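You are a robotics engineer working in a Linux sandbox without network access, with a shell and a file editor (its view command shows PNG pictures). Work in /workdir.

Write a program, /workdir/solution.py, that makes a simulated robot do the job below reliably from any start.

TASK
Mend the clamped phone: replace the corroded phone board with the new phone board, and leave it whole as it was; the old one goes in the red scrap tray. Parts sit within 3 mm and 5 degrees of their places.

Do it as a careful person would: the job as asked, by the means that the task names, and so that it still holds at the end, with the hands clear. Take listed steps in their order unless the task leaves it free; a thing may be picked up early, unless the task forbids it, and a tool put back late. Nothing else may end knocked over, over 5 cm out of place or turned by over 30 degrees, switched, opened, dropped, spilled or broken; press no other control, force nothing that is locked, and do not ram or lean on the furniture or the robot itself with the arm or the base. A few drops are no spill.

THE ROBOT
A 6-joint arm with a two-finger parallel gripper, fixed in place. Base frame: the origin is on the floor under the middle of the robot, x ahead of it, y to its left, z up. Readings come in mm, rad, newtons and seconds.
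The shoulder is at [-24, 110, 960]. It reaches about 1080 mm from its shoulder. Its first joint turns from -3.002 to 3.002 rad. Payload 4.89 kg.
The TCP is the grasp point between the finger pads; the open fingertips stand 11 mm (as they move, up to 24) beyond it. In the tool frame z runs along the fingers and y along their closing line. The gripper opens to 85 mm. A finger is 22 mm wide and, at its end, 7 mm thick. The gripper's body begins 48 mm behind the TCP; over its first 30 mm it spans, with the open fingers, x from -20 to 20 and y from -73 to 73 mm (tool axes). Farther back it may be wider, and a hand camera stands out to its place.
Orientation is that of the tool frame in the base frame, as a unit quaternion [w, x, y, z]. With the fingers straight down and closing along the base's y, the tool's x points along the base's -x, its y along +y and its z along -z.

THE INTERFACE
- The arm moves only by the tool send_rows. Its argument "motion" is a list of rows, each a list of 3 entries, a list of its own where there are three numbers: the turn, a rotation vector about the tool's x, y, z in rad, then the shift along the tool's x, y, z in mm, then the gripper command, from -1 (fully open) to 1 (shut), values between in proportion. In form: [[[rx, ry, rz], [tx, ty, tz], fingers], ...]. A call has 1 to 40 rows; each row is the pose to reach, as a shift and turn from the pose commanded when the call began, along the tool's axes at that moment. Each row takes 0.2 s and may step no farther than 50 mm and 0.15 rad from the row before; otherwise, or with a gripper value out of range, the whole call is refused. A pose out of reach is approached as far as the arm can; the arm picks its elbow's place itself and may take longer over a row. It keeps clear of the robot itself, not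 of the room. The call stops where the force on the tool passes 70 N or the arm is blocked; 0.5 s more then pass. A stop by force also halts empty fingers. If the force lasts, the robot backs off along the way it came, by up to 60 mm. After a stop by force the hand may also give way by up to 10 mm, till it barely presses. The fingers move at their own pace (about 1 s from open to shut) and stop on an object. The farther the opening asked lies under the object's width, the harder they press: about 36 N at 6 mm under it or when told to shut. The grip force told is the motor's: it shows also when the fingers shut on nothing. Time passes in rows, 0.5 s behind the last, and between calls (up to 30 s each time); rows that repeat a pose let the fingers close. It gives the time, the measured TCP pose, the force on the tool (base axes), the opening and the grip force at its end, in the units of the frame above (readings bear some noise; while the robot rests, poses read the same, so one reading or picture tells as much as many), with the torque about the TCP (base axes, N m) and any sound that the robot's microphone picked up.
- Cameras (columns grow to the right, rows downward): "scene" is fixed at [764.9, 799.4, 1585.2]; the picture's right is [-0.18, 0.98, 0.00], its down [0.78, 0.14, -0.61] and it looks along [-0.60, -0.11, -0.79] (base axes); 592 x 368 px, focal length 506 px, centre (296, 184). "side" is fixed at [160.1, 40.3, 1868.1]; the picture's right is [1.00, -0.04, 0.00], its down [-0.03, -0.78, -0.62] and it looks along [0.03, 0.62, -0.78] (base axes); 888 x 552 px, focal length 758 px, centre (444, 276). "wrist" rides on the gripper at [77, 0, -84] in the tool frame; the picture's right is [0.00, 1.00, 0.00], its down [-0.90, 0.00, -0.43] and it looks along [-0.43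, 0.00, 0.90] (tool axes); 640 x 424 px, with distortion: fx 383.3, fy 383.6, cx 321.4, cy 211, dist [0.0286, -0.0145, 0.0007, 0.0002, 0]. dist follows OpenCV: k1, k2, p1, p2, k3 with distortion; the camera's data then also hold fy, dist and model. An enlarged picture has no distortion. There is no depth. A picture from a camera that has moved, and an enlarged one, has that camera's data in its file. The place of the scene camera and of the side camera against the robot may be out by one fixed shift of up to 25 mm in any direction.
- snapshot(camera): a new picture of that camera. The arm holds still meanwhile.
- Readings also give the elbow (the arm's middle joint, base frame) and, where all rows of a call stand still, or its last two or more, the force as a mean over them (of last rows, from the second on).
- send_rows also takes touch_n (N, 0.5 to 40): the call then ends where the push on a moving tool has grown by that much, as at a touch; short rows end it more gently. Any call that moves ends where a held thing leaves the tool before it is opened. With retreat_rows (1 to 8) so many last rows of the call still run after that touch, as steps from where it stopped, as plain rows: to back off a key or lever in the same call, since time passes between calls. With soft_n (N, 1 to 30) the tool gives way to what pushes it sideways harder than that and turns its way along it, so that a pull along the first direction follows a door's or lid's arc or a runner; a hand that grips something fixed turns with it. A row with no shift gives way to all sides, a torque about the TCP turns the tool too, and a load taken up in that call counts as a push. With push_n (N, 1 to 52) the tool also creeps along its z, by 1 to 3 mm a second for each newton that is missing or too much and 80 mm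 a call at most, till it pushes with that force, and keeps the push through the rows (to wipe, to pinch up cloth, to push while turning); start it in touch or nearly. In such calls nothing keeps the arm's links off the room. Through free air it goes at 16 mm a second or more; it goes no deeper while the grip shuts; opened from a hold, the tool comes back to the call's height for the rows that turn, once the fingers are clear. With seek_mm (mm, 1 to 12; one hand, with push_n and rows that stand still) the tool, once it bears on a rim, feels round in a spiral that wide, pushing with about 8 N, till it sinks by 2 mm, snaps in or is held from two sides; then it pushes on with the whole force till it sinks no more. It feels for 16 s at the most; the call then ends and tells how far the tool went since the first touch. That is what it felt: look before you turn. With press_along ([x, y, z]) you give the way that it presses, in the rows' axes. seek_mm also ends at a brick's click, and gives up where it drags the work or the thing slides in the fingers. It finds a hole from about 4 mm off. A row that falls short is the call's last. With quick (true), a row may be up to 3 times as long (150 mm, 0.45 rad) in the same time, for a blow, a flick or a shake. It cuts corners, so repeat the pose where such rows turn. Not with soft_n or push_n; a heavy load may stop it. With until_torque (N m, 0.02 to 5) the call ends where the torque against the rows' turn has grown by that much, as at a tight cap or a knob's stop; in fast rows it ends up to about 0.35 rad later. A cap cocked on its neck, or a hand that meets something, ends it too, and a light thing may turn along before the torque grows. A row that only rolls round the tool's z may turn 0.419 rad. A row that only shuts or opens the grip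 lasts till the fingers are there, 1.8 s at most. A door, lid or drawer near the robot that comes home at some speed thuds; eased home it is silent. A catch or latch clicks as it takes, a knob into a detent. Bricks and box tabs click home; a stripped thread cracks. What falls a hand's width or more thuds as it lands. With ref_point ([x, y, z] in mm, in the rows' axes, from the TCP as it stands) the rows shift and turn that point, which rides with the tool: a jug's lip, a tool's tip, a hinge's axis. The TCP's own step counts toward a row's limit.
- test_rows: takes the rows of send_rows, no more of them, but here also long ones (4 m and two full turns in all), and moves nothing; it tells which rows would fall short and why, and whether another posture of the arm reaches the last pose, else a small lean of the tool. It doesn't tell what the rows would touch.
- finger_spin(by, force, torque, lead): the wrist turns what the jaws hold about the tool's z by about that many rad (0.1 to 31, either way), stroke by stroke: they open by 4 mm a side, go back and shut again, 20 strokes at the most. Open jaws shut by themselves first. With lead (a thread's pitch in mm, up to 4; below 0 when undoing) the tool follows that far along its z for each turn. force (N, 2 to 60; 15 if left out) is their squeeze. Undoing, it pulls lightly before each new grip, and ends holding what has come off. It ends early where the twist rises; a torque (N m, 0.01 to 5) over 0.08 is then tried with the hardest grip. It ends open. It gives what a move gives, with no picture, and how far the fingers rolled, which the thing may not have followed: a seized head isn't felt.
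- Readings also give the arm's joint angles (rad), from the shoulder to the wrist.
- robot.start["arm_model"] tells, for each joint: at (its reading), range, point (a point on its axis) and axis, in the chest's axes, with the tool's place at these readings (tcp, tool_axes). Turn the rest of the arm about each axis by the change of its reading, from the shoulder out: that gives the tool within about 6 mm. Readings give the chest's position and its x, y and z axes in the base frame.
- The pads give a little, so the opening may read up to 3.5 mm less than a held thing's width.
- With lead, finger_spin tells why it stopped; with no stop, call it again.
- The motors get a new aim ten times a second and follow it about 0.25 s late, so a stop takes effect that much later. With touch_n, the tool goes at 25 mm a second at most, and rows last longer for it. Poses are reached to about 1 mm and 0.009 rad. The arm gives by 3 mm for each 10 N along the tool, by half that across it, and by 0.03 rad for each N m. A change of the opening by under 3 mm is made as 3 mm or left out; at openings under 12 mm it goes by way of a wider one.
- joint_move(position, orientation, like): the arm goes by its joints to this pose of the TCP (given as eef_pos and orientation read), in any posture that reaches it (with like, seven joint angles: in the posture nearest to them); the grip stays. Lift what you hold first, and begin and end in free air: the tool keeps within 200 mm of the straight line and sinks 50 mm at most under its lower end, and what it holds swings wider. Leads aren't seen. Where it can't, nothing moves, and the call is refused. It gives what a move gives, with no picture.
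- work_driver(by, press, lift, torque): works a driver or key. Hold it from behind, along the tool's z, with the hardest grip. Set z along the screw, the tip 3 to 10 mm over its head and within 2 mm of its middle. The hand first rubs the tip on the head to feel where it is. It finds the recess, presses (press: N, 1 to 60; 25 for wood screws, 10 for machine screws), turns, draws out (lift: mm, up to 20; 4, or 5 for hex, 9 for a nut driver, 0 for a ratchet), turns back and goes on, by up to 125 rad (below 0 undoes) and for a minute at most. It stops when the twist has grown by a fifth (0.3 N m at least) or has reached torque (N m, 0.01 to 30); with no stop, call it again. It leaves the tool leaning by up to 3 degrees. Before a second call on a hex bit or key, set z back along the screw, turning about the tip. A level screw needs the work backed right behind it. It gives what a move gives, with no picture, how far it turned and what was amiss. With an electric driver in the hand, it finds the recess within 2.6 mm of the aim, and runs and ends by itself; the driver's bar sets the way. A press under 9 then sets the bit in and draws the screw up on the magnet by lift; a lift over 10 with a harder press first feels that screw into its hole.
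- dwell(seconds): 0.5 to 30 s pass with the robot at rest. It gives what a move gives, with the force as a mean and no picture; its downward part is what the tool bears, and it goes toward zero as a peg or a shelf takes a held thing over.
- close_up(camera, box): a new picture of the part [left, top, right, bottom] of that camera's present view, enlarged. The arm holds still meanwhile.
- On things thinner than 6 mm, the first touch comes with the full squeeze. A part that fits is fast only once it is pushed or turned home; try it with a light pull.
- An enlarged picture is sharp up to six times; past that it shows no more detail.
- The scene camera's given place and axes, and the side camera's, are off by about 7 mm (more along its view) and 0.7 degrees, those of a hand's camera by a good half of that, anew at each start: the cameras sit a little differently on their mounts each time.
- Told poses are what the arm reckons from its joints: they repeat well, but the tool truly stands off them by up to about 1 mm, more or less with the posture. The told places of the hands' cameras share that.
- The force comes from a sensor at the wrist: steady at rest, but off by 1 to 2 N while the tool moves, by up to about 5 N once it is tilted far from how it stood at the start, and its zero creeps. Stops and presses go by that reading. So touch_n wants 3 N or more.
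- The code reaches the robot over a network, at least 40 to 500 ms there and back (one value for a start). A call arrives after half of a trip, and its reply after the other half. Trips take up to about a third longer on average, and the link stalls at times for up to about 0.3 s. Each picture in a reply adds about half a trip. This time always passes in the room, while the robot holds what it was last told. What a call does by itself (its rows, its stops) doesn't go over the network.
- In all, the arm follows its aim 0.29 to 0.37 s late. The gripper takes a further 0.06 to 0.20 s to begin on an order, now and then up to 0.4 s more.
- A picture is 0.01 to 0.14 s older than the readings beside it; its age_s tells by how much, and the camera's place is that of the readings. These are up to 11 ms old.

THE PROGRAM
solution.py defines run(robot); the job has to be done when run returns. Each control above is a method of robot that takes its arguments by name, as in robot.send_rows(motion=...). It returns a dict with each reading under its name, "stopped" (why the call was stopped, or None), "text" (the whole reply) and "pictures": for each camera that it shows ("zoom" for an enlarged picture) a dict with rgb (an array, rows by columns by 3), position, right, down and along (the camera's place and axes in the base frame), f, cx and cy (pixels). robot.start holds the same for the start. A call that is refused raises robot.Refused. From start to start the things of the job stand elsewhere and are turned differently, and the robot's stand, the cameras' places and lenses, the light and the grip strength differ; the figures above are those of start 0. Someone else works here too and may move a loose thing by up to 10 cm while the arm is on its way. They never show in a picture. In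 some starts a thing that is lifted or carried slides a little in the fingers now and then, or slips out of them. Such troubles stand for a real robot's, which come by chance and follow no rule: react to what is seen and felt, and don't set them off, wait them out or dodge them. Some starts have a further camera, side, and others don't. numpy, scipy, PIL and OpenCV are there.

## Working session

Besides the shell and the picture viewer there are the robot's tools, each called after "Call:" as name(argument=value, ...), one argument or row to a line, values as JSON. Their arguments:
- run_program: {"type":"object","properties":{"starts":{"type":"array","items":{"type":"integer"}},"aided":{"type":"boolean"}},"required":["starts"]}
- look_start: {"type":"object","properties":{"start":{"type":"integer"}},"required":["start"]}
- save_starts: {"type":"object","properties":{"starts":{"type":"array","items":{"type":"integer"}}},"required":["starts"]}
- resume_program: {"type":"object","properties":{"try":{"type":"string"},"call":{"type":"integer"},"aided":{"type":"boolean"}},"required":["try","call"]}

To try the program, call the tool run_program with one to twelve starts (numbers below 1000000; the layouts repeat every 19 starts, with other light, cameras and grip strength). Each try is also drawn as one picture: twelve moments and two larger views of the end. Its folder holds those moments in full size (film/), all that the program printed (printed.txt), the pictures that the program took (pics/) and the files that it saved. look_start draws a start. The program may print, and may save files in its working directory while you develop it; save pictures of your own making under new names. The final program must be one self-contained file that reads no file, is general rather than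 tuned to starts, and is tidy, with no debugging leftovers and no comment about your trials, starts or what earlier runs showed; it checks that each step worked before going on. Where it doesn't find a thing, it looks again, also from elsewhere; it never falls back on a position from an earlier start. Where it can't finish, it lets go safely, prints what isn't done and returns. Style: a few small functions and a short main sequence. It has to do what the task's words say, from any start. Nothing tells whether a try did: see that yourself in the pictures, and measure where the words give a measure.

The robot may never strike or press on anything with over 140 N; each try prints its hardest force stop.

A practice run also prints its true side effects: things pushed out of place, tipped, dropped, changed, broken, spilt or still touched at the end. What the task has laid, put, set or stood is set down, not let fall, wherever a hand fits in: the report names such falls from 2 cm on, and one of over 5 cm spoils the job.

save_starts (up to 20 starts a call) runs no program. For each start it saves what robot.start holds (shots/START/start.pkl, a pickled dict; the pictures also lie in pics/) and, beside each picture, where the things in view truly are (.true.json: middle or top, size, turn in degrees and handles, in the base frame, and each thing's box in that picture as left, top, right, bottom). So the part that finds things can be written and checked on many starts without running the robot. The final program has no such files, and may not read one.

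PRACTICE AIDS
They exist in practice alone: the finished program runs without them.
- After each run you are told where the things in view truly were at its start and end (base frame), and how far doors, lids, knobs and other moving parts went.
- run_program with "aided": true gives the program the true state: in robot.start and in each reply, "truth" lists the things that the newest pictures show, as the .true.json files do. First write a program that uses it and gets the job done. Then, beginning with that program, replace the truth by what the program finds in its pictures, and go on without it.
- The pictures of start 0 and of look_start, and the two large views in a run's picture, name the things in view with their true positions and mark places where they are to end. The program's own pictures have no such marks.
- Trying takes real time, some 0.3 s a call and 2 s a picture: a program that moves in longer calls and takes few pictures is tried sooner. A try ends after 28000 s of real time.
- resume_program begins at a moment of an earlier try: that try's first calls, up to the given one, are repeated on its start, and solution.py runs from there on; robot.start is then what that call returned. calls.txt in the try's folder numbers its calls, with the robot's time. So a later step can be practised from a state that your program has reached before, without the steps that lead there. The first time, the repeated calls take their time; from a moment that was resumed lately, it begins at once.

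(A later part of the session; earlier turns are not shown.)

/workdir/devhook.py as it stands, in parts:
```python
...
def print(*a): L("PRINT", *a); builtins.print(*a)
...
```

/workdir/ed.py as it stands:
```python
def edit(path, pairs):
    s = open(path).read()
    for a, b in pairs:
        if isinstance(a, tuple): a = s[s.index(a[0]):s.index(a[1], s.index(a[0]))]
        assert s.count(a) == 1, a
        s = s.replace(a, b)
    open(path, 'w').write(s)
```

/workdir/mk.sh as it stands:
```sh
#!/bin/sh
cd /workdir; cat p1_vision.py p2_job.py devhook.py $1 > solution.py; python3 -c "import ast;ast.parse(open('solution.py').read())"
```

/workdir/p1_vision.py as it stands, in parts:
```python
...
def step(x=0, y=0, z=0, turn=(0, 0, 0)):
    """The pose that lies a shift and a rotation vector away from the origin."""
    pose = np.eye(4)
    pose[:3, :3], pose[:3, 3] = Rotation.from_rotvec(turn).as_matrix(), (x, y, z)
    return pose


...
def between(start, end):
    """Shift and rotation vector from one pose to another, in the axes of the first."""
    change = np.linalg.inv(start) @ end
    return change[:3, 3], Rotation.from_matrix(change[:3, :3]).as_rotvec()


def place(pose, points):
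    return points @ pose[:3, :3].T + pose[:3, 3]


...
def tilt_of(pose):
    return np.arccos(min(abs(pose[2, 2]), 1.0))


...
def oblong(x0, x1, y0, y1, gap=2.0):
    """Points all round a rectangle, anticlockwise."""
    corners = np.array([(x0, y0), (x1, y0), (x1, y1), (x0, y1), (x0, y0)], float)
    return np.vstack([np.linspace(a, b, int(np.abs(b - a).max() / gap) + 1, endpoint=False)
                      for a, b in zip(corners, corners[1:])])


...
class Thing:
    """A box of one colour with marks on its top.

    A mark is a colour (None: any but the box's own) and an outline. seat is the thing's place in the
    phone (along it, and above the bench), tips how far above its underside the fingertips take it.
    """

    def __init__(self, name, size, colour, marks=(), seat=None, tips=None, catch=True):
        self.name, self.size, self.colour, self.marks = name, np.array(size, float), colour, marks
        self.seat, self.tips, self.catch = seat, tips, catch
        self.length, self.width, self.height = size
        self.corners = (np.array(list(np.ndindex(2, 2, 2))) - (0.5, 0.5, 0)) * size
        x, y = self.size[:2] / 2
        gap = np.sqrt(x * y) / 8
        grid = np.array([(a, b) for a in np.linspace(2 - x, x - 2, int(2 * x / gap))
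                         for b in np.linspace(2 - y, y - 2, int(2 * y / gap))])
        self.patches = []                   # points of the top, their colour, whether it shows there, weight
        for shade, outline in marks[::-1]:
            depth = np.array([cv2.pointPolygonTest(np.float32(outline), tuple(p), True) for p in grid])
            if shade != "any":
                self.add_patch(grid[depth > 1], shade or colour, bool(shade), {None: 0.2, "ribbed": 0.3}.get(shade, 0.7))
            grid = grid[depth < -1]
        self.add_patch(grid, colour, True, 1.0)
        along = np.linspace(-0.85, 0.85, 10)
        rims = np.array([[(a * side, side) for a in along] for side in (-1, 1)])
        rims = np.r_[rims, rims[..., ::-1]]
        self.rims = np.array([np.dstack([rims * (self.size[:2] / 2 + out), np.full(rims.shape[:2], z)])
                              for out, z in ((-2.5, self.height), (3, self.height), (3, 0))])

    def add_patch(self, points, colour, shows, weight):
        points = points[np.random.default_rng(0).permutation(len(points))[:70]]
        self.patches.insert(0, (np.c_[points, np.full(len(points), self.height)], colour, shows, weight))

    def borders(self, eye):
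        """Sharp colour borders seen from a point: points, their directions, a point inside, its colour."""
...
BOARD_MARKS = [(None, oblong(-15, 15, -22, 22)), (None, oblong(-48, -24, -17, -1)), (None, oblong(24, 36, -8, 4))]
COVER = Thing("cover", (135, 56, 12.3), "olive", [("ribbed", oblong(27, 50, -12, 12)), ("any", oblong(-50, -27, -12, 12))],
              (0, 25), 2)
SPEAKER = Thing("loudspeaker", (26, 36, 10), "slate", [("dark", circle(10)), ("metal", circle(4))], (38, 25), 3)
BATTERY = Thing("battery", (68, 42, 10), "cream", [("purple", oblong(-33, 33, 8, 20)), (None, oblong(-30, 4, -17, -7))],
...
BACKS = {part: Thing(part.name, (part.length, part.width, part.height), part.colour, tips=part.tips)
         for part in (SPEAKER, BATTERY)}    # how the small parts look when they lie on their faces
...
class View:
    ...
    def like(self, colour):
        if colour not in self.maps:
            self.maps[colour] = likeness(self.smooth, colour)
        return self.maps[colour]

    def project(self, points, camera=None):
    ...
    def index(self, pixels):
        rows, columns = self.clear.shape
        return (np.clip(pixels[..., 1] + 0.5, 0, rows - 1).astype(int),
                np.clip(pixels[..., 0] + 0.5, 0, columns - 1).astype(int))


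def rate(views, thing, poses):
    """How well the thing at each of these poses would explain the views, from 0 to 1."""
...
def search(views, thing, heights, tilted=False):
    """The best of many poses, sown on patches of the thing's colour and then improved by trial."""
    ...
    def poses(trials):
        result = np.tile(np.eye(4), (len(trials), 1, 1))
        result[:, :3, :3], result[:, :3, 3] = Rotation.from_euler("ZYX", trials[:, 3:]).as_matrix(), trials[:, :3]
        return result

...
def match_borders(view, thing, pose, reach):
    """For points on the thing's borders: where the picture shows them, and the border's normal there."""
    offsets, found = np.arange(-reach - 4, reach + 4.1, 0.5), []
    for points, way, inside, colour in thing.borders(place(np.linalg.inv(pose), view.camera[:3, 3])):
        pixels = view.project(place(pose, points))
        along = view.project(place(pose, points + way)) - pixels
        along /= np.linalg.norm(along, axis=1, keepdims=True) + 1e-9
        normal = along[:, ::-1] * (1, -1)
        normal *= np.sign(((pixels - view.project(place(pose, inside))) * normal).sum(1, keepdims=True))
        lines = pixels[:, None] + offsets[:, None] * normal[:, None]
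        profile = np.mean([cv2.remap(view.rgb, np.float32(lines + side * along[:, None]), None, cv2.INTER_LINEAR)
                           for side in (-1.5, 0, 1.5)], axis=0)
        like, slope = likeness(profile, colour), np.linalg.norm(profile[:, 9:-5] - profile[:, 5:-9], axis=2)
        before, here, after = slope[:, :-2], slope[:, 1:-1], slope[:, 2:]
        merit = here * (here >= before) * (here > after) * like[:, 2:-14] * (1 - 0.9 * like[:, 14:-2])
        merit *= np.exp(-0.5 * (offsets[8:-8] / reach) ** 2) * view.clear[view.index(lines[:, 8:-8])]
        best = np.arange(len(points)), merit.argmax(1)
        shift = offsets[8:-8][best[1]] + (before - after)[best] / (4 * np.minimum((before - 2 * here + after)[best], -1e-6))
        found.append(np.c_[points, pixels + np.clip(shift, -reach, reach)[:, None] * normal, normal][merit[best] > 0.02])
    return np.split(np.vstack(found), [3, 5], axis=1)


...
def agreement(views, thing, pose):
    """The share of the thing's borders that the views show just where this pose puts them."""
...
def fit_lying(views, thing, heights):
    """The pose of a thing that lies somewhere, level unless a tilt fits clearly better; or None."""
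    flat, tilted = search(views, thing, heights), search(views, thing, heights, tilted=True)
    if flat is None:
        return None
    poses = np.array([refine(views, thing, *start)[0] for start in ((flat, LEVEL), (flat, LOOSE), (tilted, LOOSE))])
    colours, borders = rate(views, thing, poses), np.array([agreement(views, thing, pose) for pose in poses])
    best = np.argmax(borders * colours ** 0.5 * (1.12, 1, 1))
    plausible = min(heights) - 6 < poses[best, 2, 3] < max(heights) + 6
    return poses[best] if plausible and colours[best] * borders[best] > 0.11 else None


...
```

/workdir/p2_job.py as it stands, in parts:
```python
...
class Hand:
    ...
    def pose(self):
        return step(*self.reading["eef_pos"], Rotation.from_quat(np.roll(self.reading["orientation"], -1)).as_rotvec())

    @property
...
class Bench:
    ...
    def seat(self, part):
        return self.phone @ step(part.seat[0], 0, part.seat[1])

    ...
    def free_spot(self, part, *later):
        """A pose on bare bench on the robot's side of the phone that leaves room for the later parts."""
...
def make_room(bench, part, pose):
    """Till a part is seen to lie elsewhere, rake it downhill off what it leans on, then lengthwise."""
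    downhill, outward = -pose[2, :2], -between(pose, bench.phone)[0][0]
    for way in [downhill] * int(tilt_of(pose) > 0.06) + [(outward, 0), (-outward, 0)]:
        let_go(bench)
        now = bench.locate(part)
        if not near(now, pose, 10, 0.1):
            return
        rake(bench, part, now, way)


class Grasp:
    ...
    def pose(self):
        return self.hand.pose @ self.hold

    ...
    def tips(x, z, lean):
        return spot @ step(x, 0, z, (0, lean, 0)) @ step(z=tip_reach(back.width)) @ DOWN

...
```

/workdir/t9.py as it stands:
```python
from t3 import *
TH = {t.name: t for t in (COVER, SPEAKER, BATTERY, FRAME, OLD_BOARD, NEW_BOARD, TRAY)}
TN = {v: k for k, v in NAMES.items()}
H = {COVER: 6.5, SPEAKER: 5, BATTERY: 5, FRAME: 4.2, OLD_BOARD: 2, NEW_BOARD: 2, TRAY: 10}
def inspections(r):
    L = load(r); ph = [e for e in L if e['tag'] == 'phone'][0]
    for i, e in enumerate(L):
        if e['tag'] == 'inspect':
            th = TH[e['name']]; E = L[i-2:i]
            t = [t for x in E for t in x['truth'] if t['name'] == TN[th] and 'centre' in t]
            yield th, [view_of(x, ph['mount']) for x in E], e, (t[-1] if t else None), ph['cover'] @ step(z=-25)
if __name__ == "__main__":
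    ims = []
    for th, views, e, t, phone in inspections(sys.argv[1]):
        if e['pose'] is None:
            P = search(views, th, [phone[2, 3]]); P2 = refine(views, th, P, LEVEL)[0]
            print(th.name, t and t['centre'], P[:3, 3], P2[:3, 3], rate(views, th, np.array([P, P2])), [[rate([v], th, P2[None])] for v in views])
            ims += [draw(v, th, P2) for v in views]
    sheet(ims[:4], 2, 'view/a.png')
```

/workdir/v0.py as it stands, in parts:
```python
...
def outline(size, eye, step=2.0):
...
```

View /workdir/view/a.png

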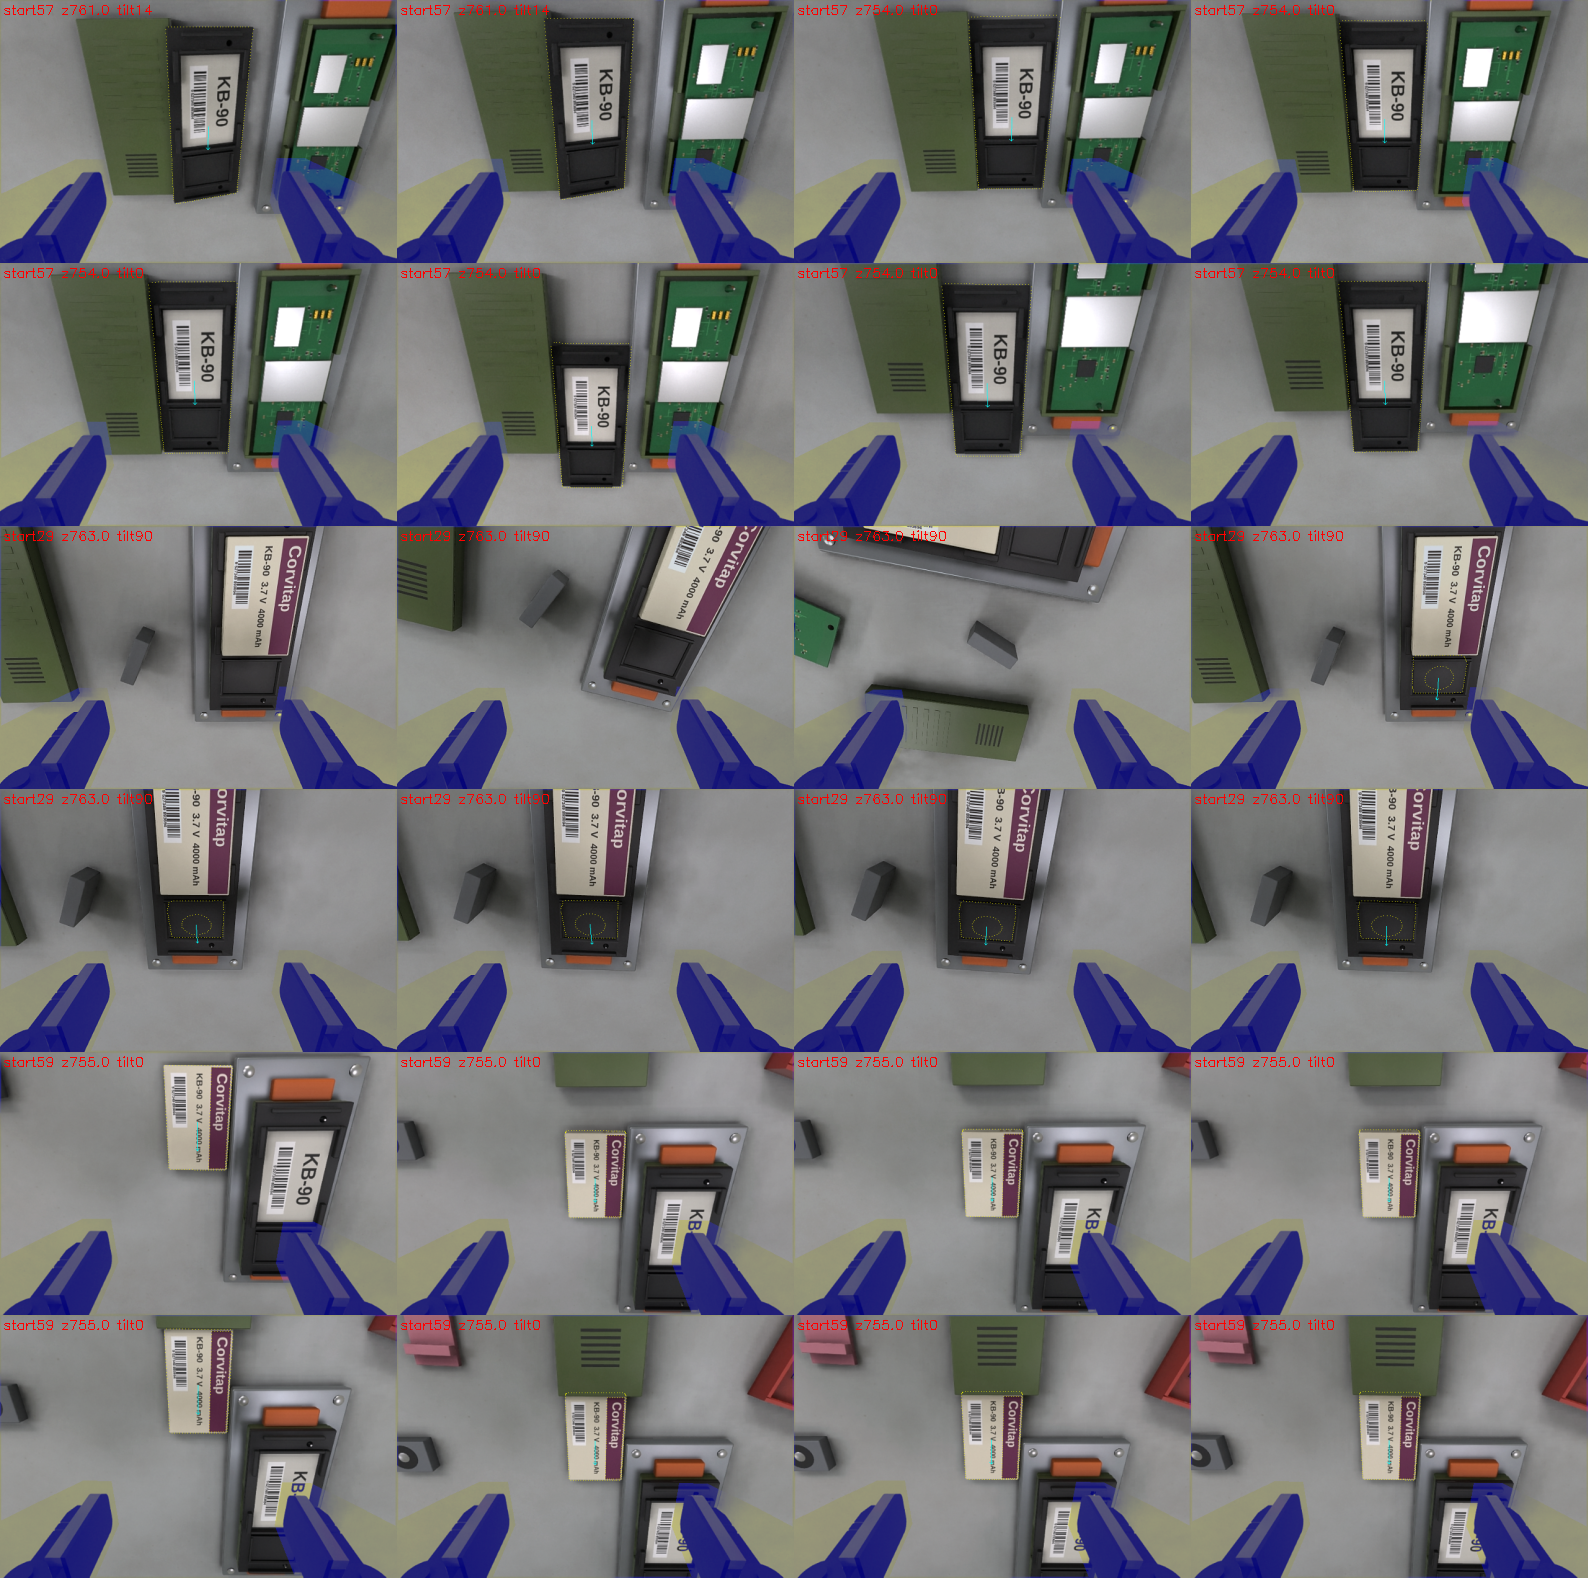

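```bash
cd /workdir && python3 - <<'EOF'
from ed import edit
edit('p2_job.py', [
('''    downhill, outward = -pose[2, :2], -between(pose, bench.phone)[0][0]
    for way in [downhill] * int(tilt_of(pose) > 0.06) + [(outward, 0), (-outward, 0)]:
''', '''    downhill, to_robot = -pose[2, :2], np.linalg.inv(pose)[0, 3]
    for way in [downhill] * int(tilt_of(pose) > 0.06) + [(to_robot, 0), (-to_robot, 0)]:
'''),
])
EOF
cat > t22.py <<'EOF'
from t9 import *
import os
rows = []
for r in sorted(os.listdir('runs')):
    if r[:3] not in sys.argv[1:]: continue
    for th, views, e, t, phone in inspections(r):
        if e['pose'] is None or th is not SPEAKER: continue
        P = e['pose']; flipped = t and (t.get('tilt') or 0) > 150
        if flipped: continue
        err = np.linalg.norm(np.array(t['centre'][:2]) - P[:2, 3]) if t else 99
        v = views
        metal = [p for p in th.patches if p[1] == 'metal'][0][0]
        m = np.mean([x.like('metal')[x.index(x.project(place(P, metal)))].mean() for x in v])
        rows.append((r, err, rate(views, th, P[None])[0], agreement(views, th, P), m, len(metal), P[2, 3]))
T = np.array([x[1:] for x in rows]); good = T[:, 0] < 8
print(len(T), 'true: product pct', np.percentile(T[good, 1] * T[good, 2], [0, 1, 5, 50]), 'metal', np.percentile(T[good, 3], [0, 1, 5, 50]))
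for x in rows:
    if x[1] >= 8 or x[2] * x[3] < 0.2: print(x[0], np.round(x[1:], 2), round(x[2] * x[3], 2))
EOF
OMP_NUM_THREADS=1 python3 t22.py 027 028 030 033
```

```text
271 true: product pct [0.03 0.03 0.22 0.42] metal [0.01 0.25 0.46 0.73]
033_start26 [  0.08   0.33   0.54   0.52   8.   751.11] 0.18
033_start27 [  5.41   0.15   0.36   0.01   8.   762.37] 0.05
033_start27 [ 11.84   0.19   0.4    0.26   8.   771.79] 0.07
033_start27 [  8.72   0.16   0.36   0.02   8.   765.43] 0.06
033_start27 [ 99.     0.1    0.52   0.22   8.   750.82] 0.05
033_start27 [ 99.     0.08   0.53   0.16   8.   748.37] 0.04
033_start29 [ 81.85   0.11   0.46   0.09   8.   766.92] 0.05
033_start29 [ 83.24   0.11   0.35   0.01   8.   770.57] 0.04
033_start29 [ 82.78   0.1    0.33   0.01   8.   772.09] 0.03
033_start29 [ 81.74   0.11   0.36   0.01   8.   771.21] 0.04
033_start29 [ 82.06   0.1    0.4    0.01   8.   774.62] 0.04
033_start29 [ 82.95   0.13   0.39   0.01   8.   772.19] 0.05
033_start29 [  2.55   0.3    0.47   0.56   8.   749.8 ] 0.14
033_start29 [  2.87   0.28   0.41   0.57   8.   748.77] 0.12
033_start29 [  5.98   0.15   0.37   0.21   8.   764.88] 0.06
033_start29 [  7.76   0.09   0.31   0.21   8.   773.73] 0.03
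033_start29 [  3.01   0.11   0.31   0.28   8.   764.41] 0.03
033_start29 [  7.39   0.15   0.3    0.36   8.   769.95] 0.05
033_start29 [  4.31   0.12   0.3    0.28   8.   766.29] 0.03
033_start29 [  3.49   0.12   0.29   0.32   8.   764.9 ] 0.03
```

```bash
cd /workdir && cat > t23.py <<'EOF'
from t9 import *
import os
for r in sorted(os.listdir('runs')):
    if r[:3] not in sys.argv[1:]: continue
    for th, views, e, t, phone in inspections(r):
        if e['pose'] is None or th not in BACKS: continue
        P = e['pose']; a = agreement(views, th, P)
        if rate(views, th, P[None])[0] * a > 0.11: continue
        err = np.linalg.norm(np.array(t['centre'][:2]) - P[:2, 3]) if t else 99
        b = BACKS[th]; c, a = rate(views, b, P[None])[0], agreement(views, b, P)
        print(r, th.name, t and t.get('tilt'), np.round([err, P[2, 3], np.degrees(tilt_of(P)), c, a, c * a], 2))
EOF
OMP_NUM_THREADS=1 python3 t23.py 032 033
```

```text
032_start62 battery 180 [  1.24 749.53   0.     0.6    0.91   0.54]
032_start62 battery 180 [  1.69 749.57   0.     0.61   0.82   0.5 ]
032_start62 loudspeaker 180 [  1.5  750.     0.     0.71   0.72   0.52]
032_start62 loudspeaker 180 [  1.87 749.04   0.     0.69   0.67   0.46]
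032_start63 battery None [ 99.   749.74   0.     0.58   0.84   0.49]
032_start63 battery None [ 99.   748.99   0.     0.6    0.84   0.5 ]
032_start63 loudspeaker None [ 99.   750.     0.     0.73   0.73   0.53]
032_start63 loudspeaker None [ 99.   750.01   0.     0.72   0.69   0.5 ]
032_start64 battery 180 [  0.23 749.05   0.     0.61   0.87   0.53]
032_start64 battery 180 [  0.25 749.08   0.     0.61   0.9    0.55]
032_start64 loudspeaker 180 [  0.92 749.76   0.     0.73   0.79   0.58]
032_start64 loudspeaker 180 [  0.72 749.34   0.     0.73   0.74   0.54]
032_start65 battery 180 [  1.33 749.78   0.     0.7    0.91   0.63]
032_start65 battery 180 [  0.81 749.49   0.     0.61   0.9    0.55]
032_start65 loudspeaker 180 [  1.45 749.79   0.     0.75   0.77   0.58]
032_start65 loudspeaker 180 [  1.   750.42   0.     0.73   0.72   0.52]
032_start66 battery 180 [  1.14 749.3    0.     0.65   0.89   0.57]
032_start66 battery 180 [  1.03 749.41   0.     0.62   0.88   0.55]
032_start66 loudspeaker 180 [  0.3  748.69   0.     0.76   0.74   0.56]
032_start66 loudspeaker 180 [  0.38 749.19   0.     0.77   0.7    0.54]
032_start67 battery 180 [  1.46 749.8    0.     0.55   0.88   0.49]
032_start67 battery None [ 99.   749.77   0.     0.58   0.88   0.51]
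032_start67 loudspeaker None [ 99.   750.44   0.     0.72   0.76   0.55]
032_start67 loudspeaker None [ 99.   750.47   0.     0.72   0.82   0.59]
032_start75 battery None [ 99.   749.08   0.     0.6    0.85   0.51]
032_start75 battery None [ 99.   748.9    0.     0.62   0.84   0.52]
032_start75 loudspeaker 180 [  0.06 748.74   0.     0.71   0.75   0.54]
032_start75 loudspeaker 180 [  1.17 749.57   0.     0.69   0.73   0.5 ]
032_start76 loudspeaker 180 [  1.48 749.5    0.     0.68   0.65   0.44]
032_start76 loudspeaker 180 [  0.66 749.79   0.     0.61   0.67   0.41]
033_start26 battery 180 [  0.07 749.7    0.     0.68   0.86   0.59]
033_start26 battery 180 [  0.2  749.8    0.     0.64   0.88   0.56]
033_start26 battery 180 [  0.35 749.66   0.     0.67   0.91   0.6 ]
033_start26 battery None [ 99.   750.34   0.     0.65   0.78   0.5 ]
033_start26 battery None [ 99.   749.52   0.     0.64   0.88   0.57]
033_start26 battery None [ 99.   749.83   0.     0.64   0.87   0.55]
033_start26 battery None [ 99.   749.38   0.     0.63   0.87   0.55]
033_start27 loudspeaker 90 [  5.41 762.37  19.26   0.63   0.49   0.31]
033_start27 loudspeaker 90 [ 11.84 771.79  23.38   0.7    0.57   0.4 ]
033_start27 loudspeaker 90 [  8.72 765.43   0.     0.65   0.51   0.33]
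033_start27 loudspeaker None [ 99.   750.82   0.     0.68   0.75   0.51]
033_start27 loudspeaker None [ 99.   748.37  10.85   0.62   0.76   0.47]
033_start29 loudspeaker 90 [ 81.85 766.92   3.93   0.3    0.66   0.2 ]
033_start29 loudspeaker 90 [ 83.24 770.57  20.23   0.39   0.5    0.2 ]
033_start29 loudspeaker 90 [ 82.78 772.09  18.36   0.38   0.46   0.17]
033_start29 loudspeaker 90 [ 81.74 771.21  20.8    0.35   0.52   0.19]
033_start29 loudspeaker 90 [ 82.06 774.62  19.38   0.36   0.57   0.2 ]
033_start29 loudspeaker 90 [ 82.95 772.19  21.14   0.43   0.56   0.24]
033_start29 loudspeaker 90 [  5.98 764.88   0.     0.48   0.5    0.24]
033_start29 loudspeaker 90 [  7.76 773.73  43.44   0.64   0.44   0.28]
033_start29 loudspeaker 90 [  3.01 764.41  41.5    0.69   0.44   0.3 ]
033_start29 loudspeaker 90 [  7.39 769.95  37.65   0.63   0.42   0.26]
033_start29 loudspeaker 90 [  4.31 766.29  42.46   0.7    0.43   0.3 ]
033_start29 loudspeaker 90 [  3.49 764.9   43.52   0.65   0.42   0.28]
033_start31 battery 180 [  4.56 747.7    4.63   0.69   0.58   0.4 ]
033_start31 battery 180 [  1.18 749.32   0.     0.75   0.73   0.54]
033_start31 battery 180 [  1.44 749.14   0.     0.71   0.74   0.52]
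```

```bash
cd /workdir && python3 - <<'EOF'
from ed import edit
edit('p1_vision.py', [
('''    return poses[best] if plausible and colours[best] * borders[best] > 0.11 else None''',
 '''    return poses[best] if plausible and colours[best] * borders[best] > (0.11 if thing.marks else 0.25) else None'''),
])
EOF
cat p1_vision.py p2_job.py > solution.py; awk 'length > 120 {print FNR": "length}' solution.py; python3 -m pyflakes solution.py 2>&1 | head; wc -l solution.py; sed -n '/^class Bench/,$p' solution.py
```

```text
102: 121
133: 123
284: 124
285: 121
381: 121
python3.13: No module named pyflakes
872 solution.py
class Bench:
    """The place of work: where the phone is clamped, and where each thing was last seen."""

    def __init__(self, hand):
        cover = find_phone(hand)
        self.hand, self.phone = hand, cover @ step(z=-COVER.seat[1])
        self.top, self.yaw = self.phone[2, 3], yaw_of(facing(cover, np.arctan2(*cover[1::-1, 3])))
        self.heights = self.top + np.arange(0, 40, 4)       # at which a thing may lie
        self.down = DOWN if np.cos(self.yaw - yaw_of(cover)) > 0 else step(turn=(np.pi, 0, 0))
        self.side = np.sign(np.linalg.inv(self.phone)[1, 3])    # of the phone, on which the robot stands
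        self.seen = {part.name: self.seat(part) for part in (*LAYERS, OLD_BOARD)}

    def seat(self, part):
        return self.phone @ step(part.seat[0], 0, part.seat[1])

    def overlook(self, pose, x=0, y=0):
        """A view from high up of the bench about a place."""
        return self.hand.look_from(raised(level(pose[:2, 3], 0, self.yaw) @ step(x - 30, y), HIGH) @ DOWN)

    def guesses(self, thing):
        """Where the thing was last seen, then where it shows from high up, ever farther round.

        A thing without marks counts only close by, as other things may look like it.
        """
        if thing.name in self.seen:
            yield self.seen[thing.name]
        centre = self.seen.get(thing.name, self.phone @ step(-150))
        for x, y in ((0, 0), (0, -150), (-150, 0), (150, 0), (0, 150), (0, -300), (-200, -250), (0, 0)):
            pose = fit_lying([self.overlook(centre, x + shift, y) for shift in (-80, 20)], thing, self.heights)
            if pose is not None and (thing.marks or apart(pose, centre) < 150):
                yield pose

    def inspect(self, thing, guess, swing):
        """The thing's pose as two close views of a place show it, or None."""
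        over = facing(level(guess[:2, 3], self.top + LOOK, yaw_of(guess) + swing), self.yaw) @ DOWN
        views = [self.hand.look_from(over @ step(back)) for back in (50, -5)]
        pose = fit_lying(views, thing, np.r_[self.heights, [max(guess[2, 3], self.top)] * 5])
        return None if pose is None else right_way_round(views, thing, pose, yaw_of(self.phone))

    def locate(self, thing):
        """Find a thing and measure its pose from right above it; against glare, later looks are turned."""
        for guess, swing in zip(self.guesses(thing), itertools.cycle((0, 0, 0.6, -0.6))):
            for _ in range(3):
                pose = self.inspect(thing, guess, swing)
                if pose is None:
                    break
                if apart(pose, guess) < 20 and abs(np.sin(yaw_of(pose) - yaw_of(guess))) < 0.3:
                    self.seen[thing.name] = pose
                    return pose
                guess = pose
        raise Stuck(f"the {thing.name} was not found")

    def free_spot(self, part, *later):
        """A pose on bare bench on the robot's side of the phone that leaves room for the later parts."""
        x, y = np.meshgrid(np.arange(-320, 321, 4.0), self.side * np.arange(0, 441, 4.0), indexing="ij")
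        points = place(self.phone, np.stack([x, y, 0 * x], -1))
        middle = self.phone @ step(y=self.side * 200)
        bare = bare_bench([self.overlook(middle, shift) for shift in (-180, 0)], points)
        far = np.hypot(x, y) + 1e4 * (np.hypot(points[..., 0], points[..., 1]) > REACH)
        for layer in sorted((*later[::-1], part), key=lambda layer: -layer.length):
            room = 4 * cv2.distanceTransform(np.pad(np.uint8(bare), 1), cv2.DIST_L2, 5)[1:-1, 1:-1]
            room = cv2.erode(room, np.ones((layer.length // 4 | 1, (layer.width + 24) // 4 | 1)))
            best = np.argmax(np.where(room > 8, 5 * np.minimum(room, 28) - far, -np.inf))
            if layer is part and room.flat[best] > 8 and far.flat[best] < 1e4:
                return self.phone @ step(x.flat[best], y.flat[best])
            bare &= (abs(x - x.flat[best]) > layer.length / 2 + 8) | (abs(y - y.flat[best]) > layer.width / 2 + 8)
        raise Setback("no free room was found on the bench")


# ---------------------------------------------------------------- handling things

SHIELD = 4                                  # height of a board at its middle, where it is taken
CARRY = 45                                  # height of a carried part's underside above the bench


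def straddle(bench, part, pose, opening):
    """Bring the open fingers down on both sides of a part. Tells whether they got deep enough."""
    hand, swing = bench.hand, tip_reach(part.width) - tip_reach(opening)
    grip = pose @ step(z=part.tips + tip_reach(part.width)) @ bench.down
    on_bench = pose[2, 3] + part.tips < bench.top + 1
    hand.opening = opening
    hand.travel(grip @ step(z=-30))
    if hand.move(grip @ step(z=(swing + 2) * on_bench), pace=3, touch_n=4):
        hand.move(hand.aim @ step(z=0.4 - swing))
    return part.tips + between(hand.pose, grip)[0][2] < max(part.height, SHIELD) - 1.5


def rake(bench, part, pose, way):
    """Push a part along its length or width with the shut fingers."""
    hand, axis = bench.hand, np.argmax(np.abs(way))
    way = np.sign(way[axis]) * np.eye(3)[axis]
    edge, way = place(pose, -way * part.size / 2), level((0, 0), 0, yaw_of(pose))[:3, :3] @ way
    start = facing(level(edge - way * (15, 11)[axis], edge[2] + tip_reach(0), yaw_of(pose)), bench.yaw) @ DOWN
    hand.rise_to(start[2, 3] + 40)
    hand.opening = 0
    hand.travel(start @ step(z=-35))
    if hand.move(start @ step(z=8), pace=2.5, touch_n=3):
        hand.move(step(*45 * way) @ hand.aim, pace=2, push_n=3, touch_n=12)
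    else:
        hand.move(start)
        hand.move(step(*45 * way) @ start, pace=2, touch_n=8)


def make_room(bench, part, pose):
    """Till a part is seen to lie elsewhere, rake it downhill off what it leans on, then lengthwise."""
    downhill, to_robot = -pose[2, :2], np.linalg.inv(pose)[0, 3]
    for way in [downhill] * int(tilt_of(pose) > 0.06) + [(to_robot, 0), (-to_robot, 0)]:
        let_go(bench)
        now = bench.locate(part)
        if not near(now, pose, 10, 0.1):
            return
        rake(bench, part, now, way)


class Grasp:
    """A part taken in the fingers. hold is its pose in the tool frame."""

    def __init__(self, bench, part, pose):
        self.bench, self.hand, self.part = bench, bench.hand, part
        hand = bench.hand
        blocked = not any(straddle(bench, part, pose, part.width + play) for play in (12, 4))
        if blocked or not hand.pinch(part.width):
            make_room(bench, part, pose)
            raise Setback(f"the fingers {'met something beside' if blocked else 'missed'} the {part.name}")
        hand.load, depth = part, between(hand.pose, pose)[0]
        self.hold = self.first_hold = step(depth[0], 0, depth[2]) @ bench.down
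        hand.move(hand.aim @ step(z=-14), pace=2.5, rest=0)
        hand.rise_to(hand.aim[2, 3] + max(0, bench.top + CARRY - place(self.pose, part.corners)[:, 2].min()))
        self.follow()

    @property
    def pose(self):
        return self.hand.pose @ self.hold

    def follow(self):
        """See how the part lies in the fingers now."""
        pose = fit_held(self.hand.look(), self.part, self.hand.pose @ self.first_hold)
        self.hold = np.linalg.inv(self.hand.pose) @ pose

    def move(self, goal, **options):
        return self.hand.move(goal @ np.linalg.inv(self.hold), **options)

    def carry(self, goal):
        """Bring the part over a pose, low above the bench but higher where it meets something."""
        for extra in (0, 10, 20):
            z = self.bench.top + CARRY + extra
            self.move(level(self.pose[:2, 3], z, yaw_of(self.pose)), rest=0)
            stopped = self.move(step(z=z - goal[2, 3]) @ goal, touch_n=6)
            self.follow()
            if not stopped:
                return
        raise Setback(f"something is in the way of the {self.part.name}")

    def lower(self, goal, force=3):
        """Lower the part onto a pose till it bears. Tells how far above the pose it stays."""
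        if between(goal, self.pose)[0][2] > 18:
            self.move(goal @ step(z=14), pace=5, rest=0, touch_n=force)
        self.move(goal @ step(z=-6), pace=1.2, touch_n=force)
        return between(goal, self.pose)[0][2]

    def set_down(self, goal):
        self.carry(goal)
        self.lower(goal)
        let_go(self.bench)


def let_go(bench, gap=4):
    """Set down whatever is in the fingers, open them a little, draw the hand up and open it wide."""
    hand, part = bench.hand, bench.hand.load
    hand.load = None
    if part:
        bench.seen[part.name] = level(hand.pose[:2, 3], bench.top, yaw_of(hand.pose @ bench.down))
        hand.fingers(min(hand.width + 2 * gap, OPEN))
    hand.rise_to(max(hand.aim[2, 3], bench.top + LOOK), rest=0)
    hand.opening = OPEN


def recover(bench):
    """After a setback, lower anything that is still held till it bears, and let go."""
    hand, part = bench.hand, bench.hand.load
    hand.load = None
    if part:
        hand.fingers(0)
        if hand.width > 5:
            hand.rise_to(bench.top + tip_reach(hand.width), pace=2.5, touch_n=3)
    hand.load = part
    let_go(bench)


def turn_over(bench, back):
    """Turn a part over at a free spot: the leaning hand stands it on end, takes it anew and lays it down."""
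    hand, before, after = bench.hand, -np.pi / 6, np.pi / 3     # leans that keep the camera off the bench
    spot = bench.free_spot(COVER) @ step(turn=(0, 0, bench.side * np.pi / 2))
    Grasp(bench, back, bench.locate(back)).set_down(spot @ DOWN @ np.linalg.inv(bench.down))

    def tips(x, z, lean):
        return spot @ step(x, 0, z, (0, lean, 0)) @ step(z=tip_reach(back.width)) @ DOWN

    hand.opening = back.width + 10
    hand.move(tips(0, 30, before))
    for x, start, end in ((0, 8.5, back.length / 2), (-9, back.length / 2, 10.5)):
        hand.move(tips(x, start, before), pace=3, touch_n=6)
        if not hand.pinch(back.width):
            raise Setback(f"the fingers missed the {back.name}")
        hand.load = back
        hand.move(tips(x, back.length / 2 + 14, before), pace=5)
        hand.move(tips(x, back.length / 2 + 14, after), touch_n=6)
        hand.move(tips(x, end - 4, after), pace=1.2, touch_n=3)
        hand.load = None
        hand.fingers(back.width + 10)
    let_go(bench)
    hand.move(tips(0, LOOK, 0))


def face_up(bench, part):
    """The pose of a part. One that has fallen on its face is turned over first."""
    try:
        return bench.locate(part)
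    except Stuck:
        if part not in BACKS:
            raise
    bench.locate(BACKS[part])
    turn_over(bench, BACKS[part])
    raise Setback(f"the {part.name} had fallen on its face")


# ---------------------------------------------------------------- the steps of the repair

def persist(bench, part, done, attempt):
    """Look at the part and make an attempt on it, till it is seen to be done."""
    for left in range(12, -1, -1):
        try:
            pose = face_up(bench, part)
            if done(pose):
                return
            if left:
                attempt(pose)
        except Setback as setback:
            print(f"Trying again: {setback}.")
            recover(bench)
    raise Stuck(f"the {part.name} would not go to its place")


def take_off(bench, part):
    """Lift a layer off the phone and lay it on the bench."""

    def lies_flat(pose):
        return abs(pose[2, 3] - bench.top) < 3 and tilt_of(pose) < 0.05

    def attempt(pose):
        spot = bench.free_spot(*LAYERS[LAYERS.index(part):])
        Grasp(bench, part, bench.locate(part)).set_down(spot)

    persist(bench, part, lies_flat, attempt)


def scrap(bench, board):
    """Put a board in the scrap tray, as low as the fingers fit in."""
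    bench.locate(TRAY)

    def in_tray(pose):
        if apart(pose, bench.seen[TRAY.name]) > 60:
            return False
        corners = place(np.linalg.inv(bench.locate(TRAY)) @ pose, board.corners)
        return np.all(abs(corners[:, :2]) < TRAY.size[:2] / 2) and corners[:, 2].max() < TRAY.height

    def attempt(pose):
        grasp, goal = Grasp(bench, board, pose), facing(bench.seen[TRAY.name], bench.yaw)
        goal = level(goal[:2, 3], bench.top, yaw_of(facing(goal, yaw_of(bench.phone))))
        grasp.carry(goal)
        bench.hand.rise_to(bench.top + 12.5 + tip_reach(board.width), pace=3, touch_n=3)
        let_go(bench, 1.75)

    persist(bench, board, in_tray, attempt)


def insert(grasp, seat):
    """Work a held part into its seat, a little to one side or other at each try. Tells whether it went home."""
    hand, part = grasp.hand, grasp.part
    grasp.carry(seat)
    for x, y in ((0, 0), (0, 0), (0.8, 0), (-0.8, 0), (0, 0.8), (0, -0.8))[:3 if part.catch else None]:
        goal = seat @ step(x, y)
        grasp.move(goal @ step(z=14), pace=5, touch_n=4)
        gap = grasp.lower(goal)
        if part.catch and gap < 8:
            for seek in (gap > 2, gap <= 2):
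                hand.press(seek)
                if hand.snapped:
                    return True
        elif not part.catch and gap < 7:
            grasp.lower(goal, force=8)
            grasp.follow()
            if near(grasp.pose, seat, 2, 0.025):
                return True
        hand.rise_to(hand.aim[2, 3] + seat[2, 3] + 14 - grasp.pose[2, 3], pace=3)
        grasp.follow()
    return False


def put_in(bench, part):
    """Fit a part into the phone. If it won't go, it is laid back and taken anew."""
    hand, seat, rests = bench.hand, bench.seat(part), []
    hand.snapped = False

    def seated(pose):
        return near(pose, seat, 2.5, max(0.025, 2 / part.length)) and (hand.snapped or not part.catch)

    def attempt(pose):
        if tilt_of(pose) < 0.01 and apart(pose, seat) > 80:
            rests.append(pose)
        grasp = Grasp(bench, part, pose)
        hand.snapped = False
        if insert(grasp, seat):
            let_go(bench)
        elif rests:
            grasp.set_down(rests[-1])
        else:
            raise Setback(f"the {part.name} did not go in")

    persist(bench, part, seated, attempt)


def run(robot):
    hand, bench = Hand(robot), None
    steps = [(f"take off the {part.name}", take_off, part) for part in LAYERS]
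    steps += [(f"scrap the {OLD_BOARD.name}", scrap, OLD_BOARD)]
    steps += [(f"put in the {part.name}", put_in, part) for part in (NEW_BOARD, *LAYERS[::-1])]
    try:
        bench = Bench(hand)
        bench.locate(NEW_BOARD)
        while steps:
            _, action, part = steps[0]
            action(bench, part)
            steps.pop(0)
        print("The phone is mended, and the corroded board is in the scrap tray.")
    except (Stuck, Setback, robot.Refused) as trouble:
        print(f"Stopped: {trouble}. Not done: {', '.join(name for name, _, _ in steps)}.")
        if bench:
            recover(bench)
    hand.move(raised(hand.aim, HIGH))
```

```bash
cd /workdir && python3 - <<'EOF'
from ed import edit
edit('p1_vision.py', [
('''                self.add_patch(grid[depth > 1], shade or colour, bool(shade), {None: 0.2, "ribbed": 0.3}.get(shade, 0.7))
''', '''                weight = {None: 0.2, "ribbed": 0.3}.get(shade, 0.7)
                self.add_patch(grid[depth > 1], shade or colour, bool(shade), weight)
'''),
('''COVER = Thing("cover", (135, 56, 12.3), "olive", [("ribbed", oblong(27, 50, -12, 12)), ("any", oblong(-50, -27, -12, 12))],
              (0, 25), 2)
''', '''COVER = Thing("cover", (135, 56, 12.3), "olive",
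              [("ribbed", oblong(27, 50, -12, 12)), ("any", oblong(-50, -27, -12, 12))], (0, 25), 2)
'''),
('''        shift = offsets[8:-8][best[1]] + (before - after)[best] / (4 * np.minimum((before - 2 * here + after)[best], -1e-6))
        found.append(np.c_[points, pixels + np.clip(shift, -reach, reach)[:, None] * normal, normal][merit[best] > 0.02])
''', '''        bend = np.minimum((before - 2 * here + after)[best], -1e-6)
        shift = np.clip(offsets[8:-8][best[1]] + (before - after)[best] / (4 * bend), -reach, reach)
        found.append(np.c_[points, pixels + shift[:, None] * normal, normal][merit[best] > 0.02])
'''),
('''    A mark is a colour (None: any but the box's own) and an outline. seat is the thing's place in the
    phone (along it, and above the bench), tips how far above its underside the fingertips take it.
''', '''    A mark is a colour (None: any but the box's own) and an outline. seat is the thing's place in the
    phone (along it, and above the bench), tips how far above its underside the fingertips take it,
    and catch whether it snaps into its seat.
'''),
])
edit('p2_job.py', [
('''        return step(*self.reading["eef_pos"], Rotation.from_quat(np.roll(self.reading["orientation"], -1)).as_rotvec())
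''', '''        turn = Rotation.from_quat(np.roll(self.reading["orientation"], -1)).as_rotvec()
        return step(*self.reading["eef_pos"], turn)
'''),
('''"""Set down whatever is in the fingers, open them a little, draw the hand up and open it wide."""''',
 '''"""Open the fingers a little from what they hold and draw the hand up; its next move opens it wide."""'''),
('''        self.side = np.sign(np.linalg.inv(self.phone)[1, 3])    # of the phone, on which the robot stands
''', '''        self.side = np.sign(np.linalg.inv(self.phone)[1, 3])    # the robot's side of the phone
'''),
('''        self.heights = self.top + np.arange(0, 40, 4)       # at which a thing may lie
''', '''        self.heights = self.top + np.arange(0, 40, 4)           # at which a thing may lie
'''),
('''    spot = bench.free_spot(COVER) @ step(turn=(0, 0, bench.side * np.pi / 2))
''', '''    spot = bench.free_spot(COVER) @ step(turn=(0, 0, bench.side * np.pi / 2))   # roomy, facing from the phone
'''),
('''    def tips(x, z, lean):
        return''', '''    def tips(x, z, lean):
        """The leaning tool's pose that puts the fingertips at this point over the spot."""
        return'''),
])
EOF
cat p1_vision.py p2_job.py > solution.py; awk 'length > 120 {print FNR": "length": "$0}' solution.py
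python3 - <<'EOF'
import ast, re
s = open('/workdir/solution.py').read(); t = ast.parse(s)
names = [n.name for n in ast.walk(t) if isinstance(n, (ast.FunctionDef, ast.ClassDef))] + [x.id for n in t.body if isinstance(n, ast.Assign) for x in n.targets]
print('used once only:', [n for n in set(names) if len(re.findall(r'\b' + n + r'\b', s)) < 2])
print('colours:', [c for c in re.findall(r'"(\w+)": \(', s) if s.count(f'"{c}"') < 2])
print([l for l in s.split('\n') if re.search(r'open\(|truth|pickle|start \d|debug|trial[s ].*#', l)])
print('\n'.join(l.strip() for l in s.split('\n') if '#' in l and '---' not in l))
EOF
cp solution.py final_candidate.py; md5sum solution.py
```

```text
384: 121:     profile = [(inner, tip), (inner + 9 + 2 * margin, tip), (inner + 20 + 2 * margin, tip - 15), (inner, -25), (90, -40),
used once only: ['run']
colours: []
[]
# log(red / green), log(blue / green) and the range of log brightness, all against the bench top.
self.patches = []                   # points of the top, their colour, whether it shows there, weight
LAYERS = (COVER, SPEAKER, BATTERY, FRAME)   # from the outside in
for part in (SPEAKER, BATTERY)}    # how the small parts look when they lie on their faces
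if thing.colour == "slate":         # shadows have this colour too
OPEN = 85                   # the gripper's full opening
HIGH = 1060                 # a height of the TCP that clears all that stands on a bench
turn *= 1 - 2 * np.pi / np.linalg.norm(turn)        # the wrist has to go the other way round
DOWN = step(turn=(0, np.pi, 0))             # the tool over a level thing, the camera toward the thing's -x
REACH = 880                                 # how far from the robot a part may be laid
LOOK = 90                                   # height of the TCP above the bench for a close look
self.heights = self.top + np.arange(0, 40, 4)           # at which a thing may lie
self.side = np.sign(np.linalg.inv(self.phone)[1, 3])    # the robot's side of the phone
SHIELD = 4                                  # height of a board at its middle, where it is taken
CARRY = 45                                  # height of a carried part's underside above the bench
hand, before, after = bench.hand, -np.pi / 6, np.pi / 3     # leans that keep the camera off the bench
spot = bench.free_spot(COVER) @ step(turn=(0, 0, bench.side * np.pi / 2))   # roomy, facing from the phone
f5a9db46029ffae66226ee656cad0a58  solution.py
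```

```bash
cd /workdir && python3 - <<'EOF'
from ed import edit
edit('p1_vision.py', [
('''    profile = [(inner, tip), (inner + 9 + 2 * margin, tip), (inner + 20 + 2 * margin, tip - 15), (inner, -25), (90, -40),
               (inner, -55)]
''', '''    profile = [(inner, tip), (inner + 9 + 2 * margin, tip), (inner + 20 + 2 * margin, tip - 15), (inner, -25),
               (90, -40), (inner, -55)]
'''),
])
EOF
cat p1_vision.py p2_job.py > solution.py; awk 'length > 120' solution.py; python3 -c "import solution"; cp solution.py final_candidate.py; md5sum solution.py
```

```text
a104ea380ca2175498c910793aecbead  solution.py
```

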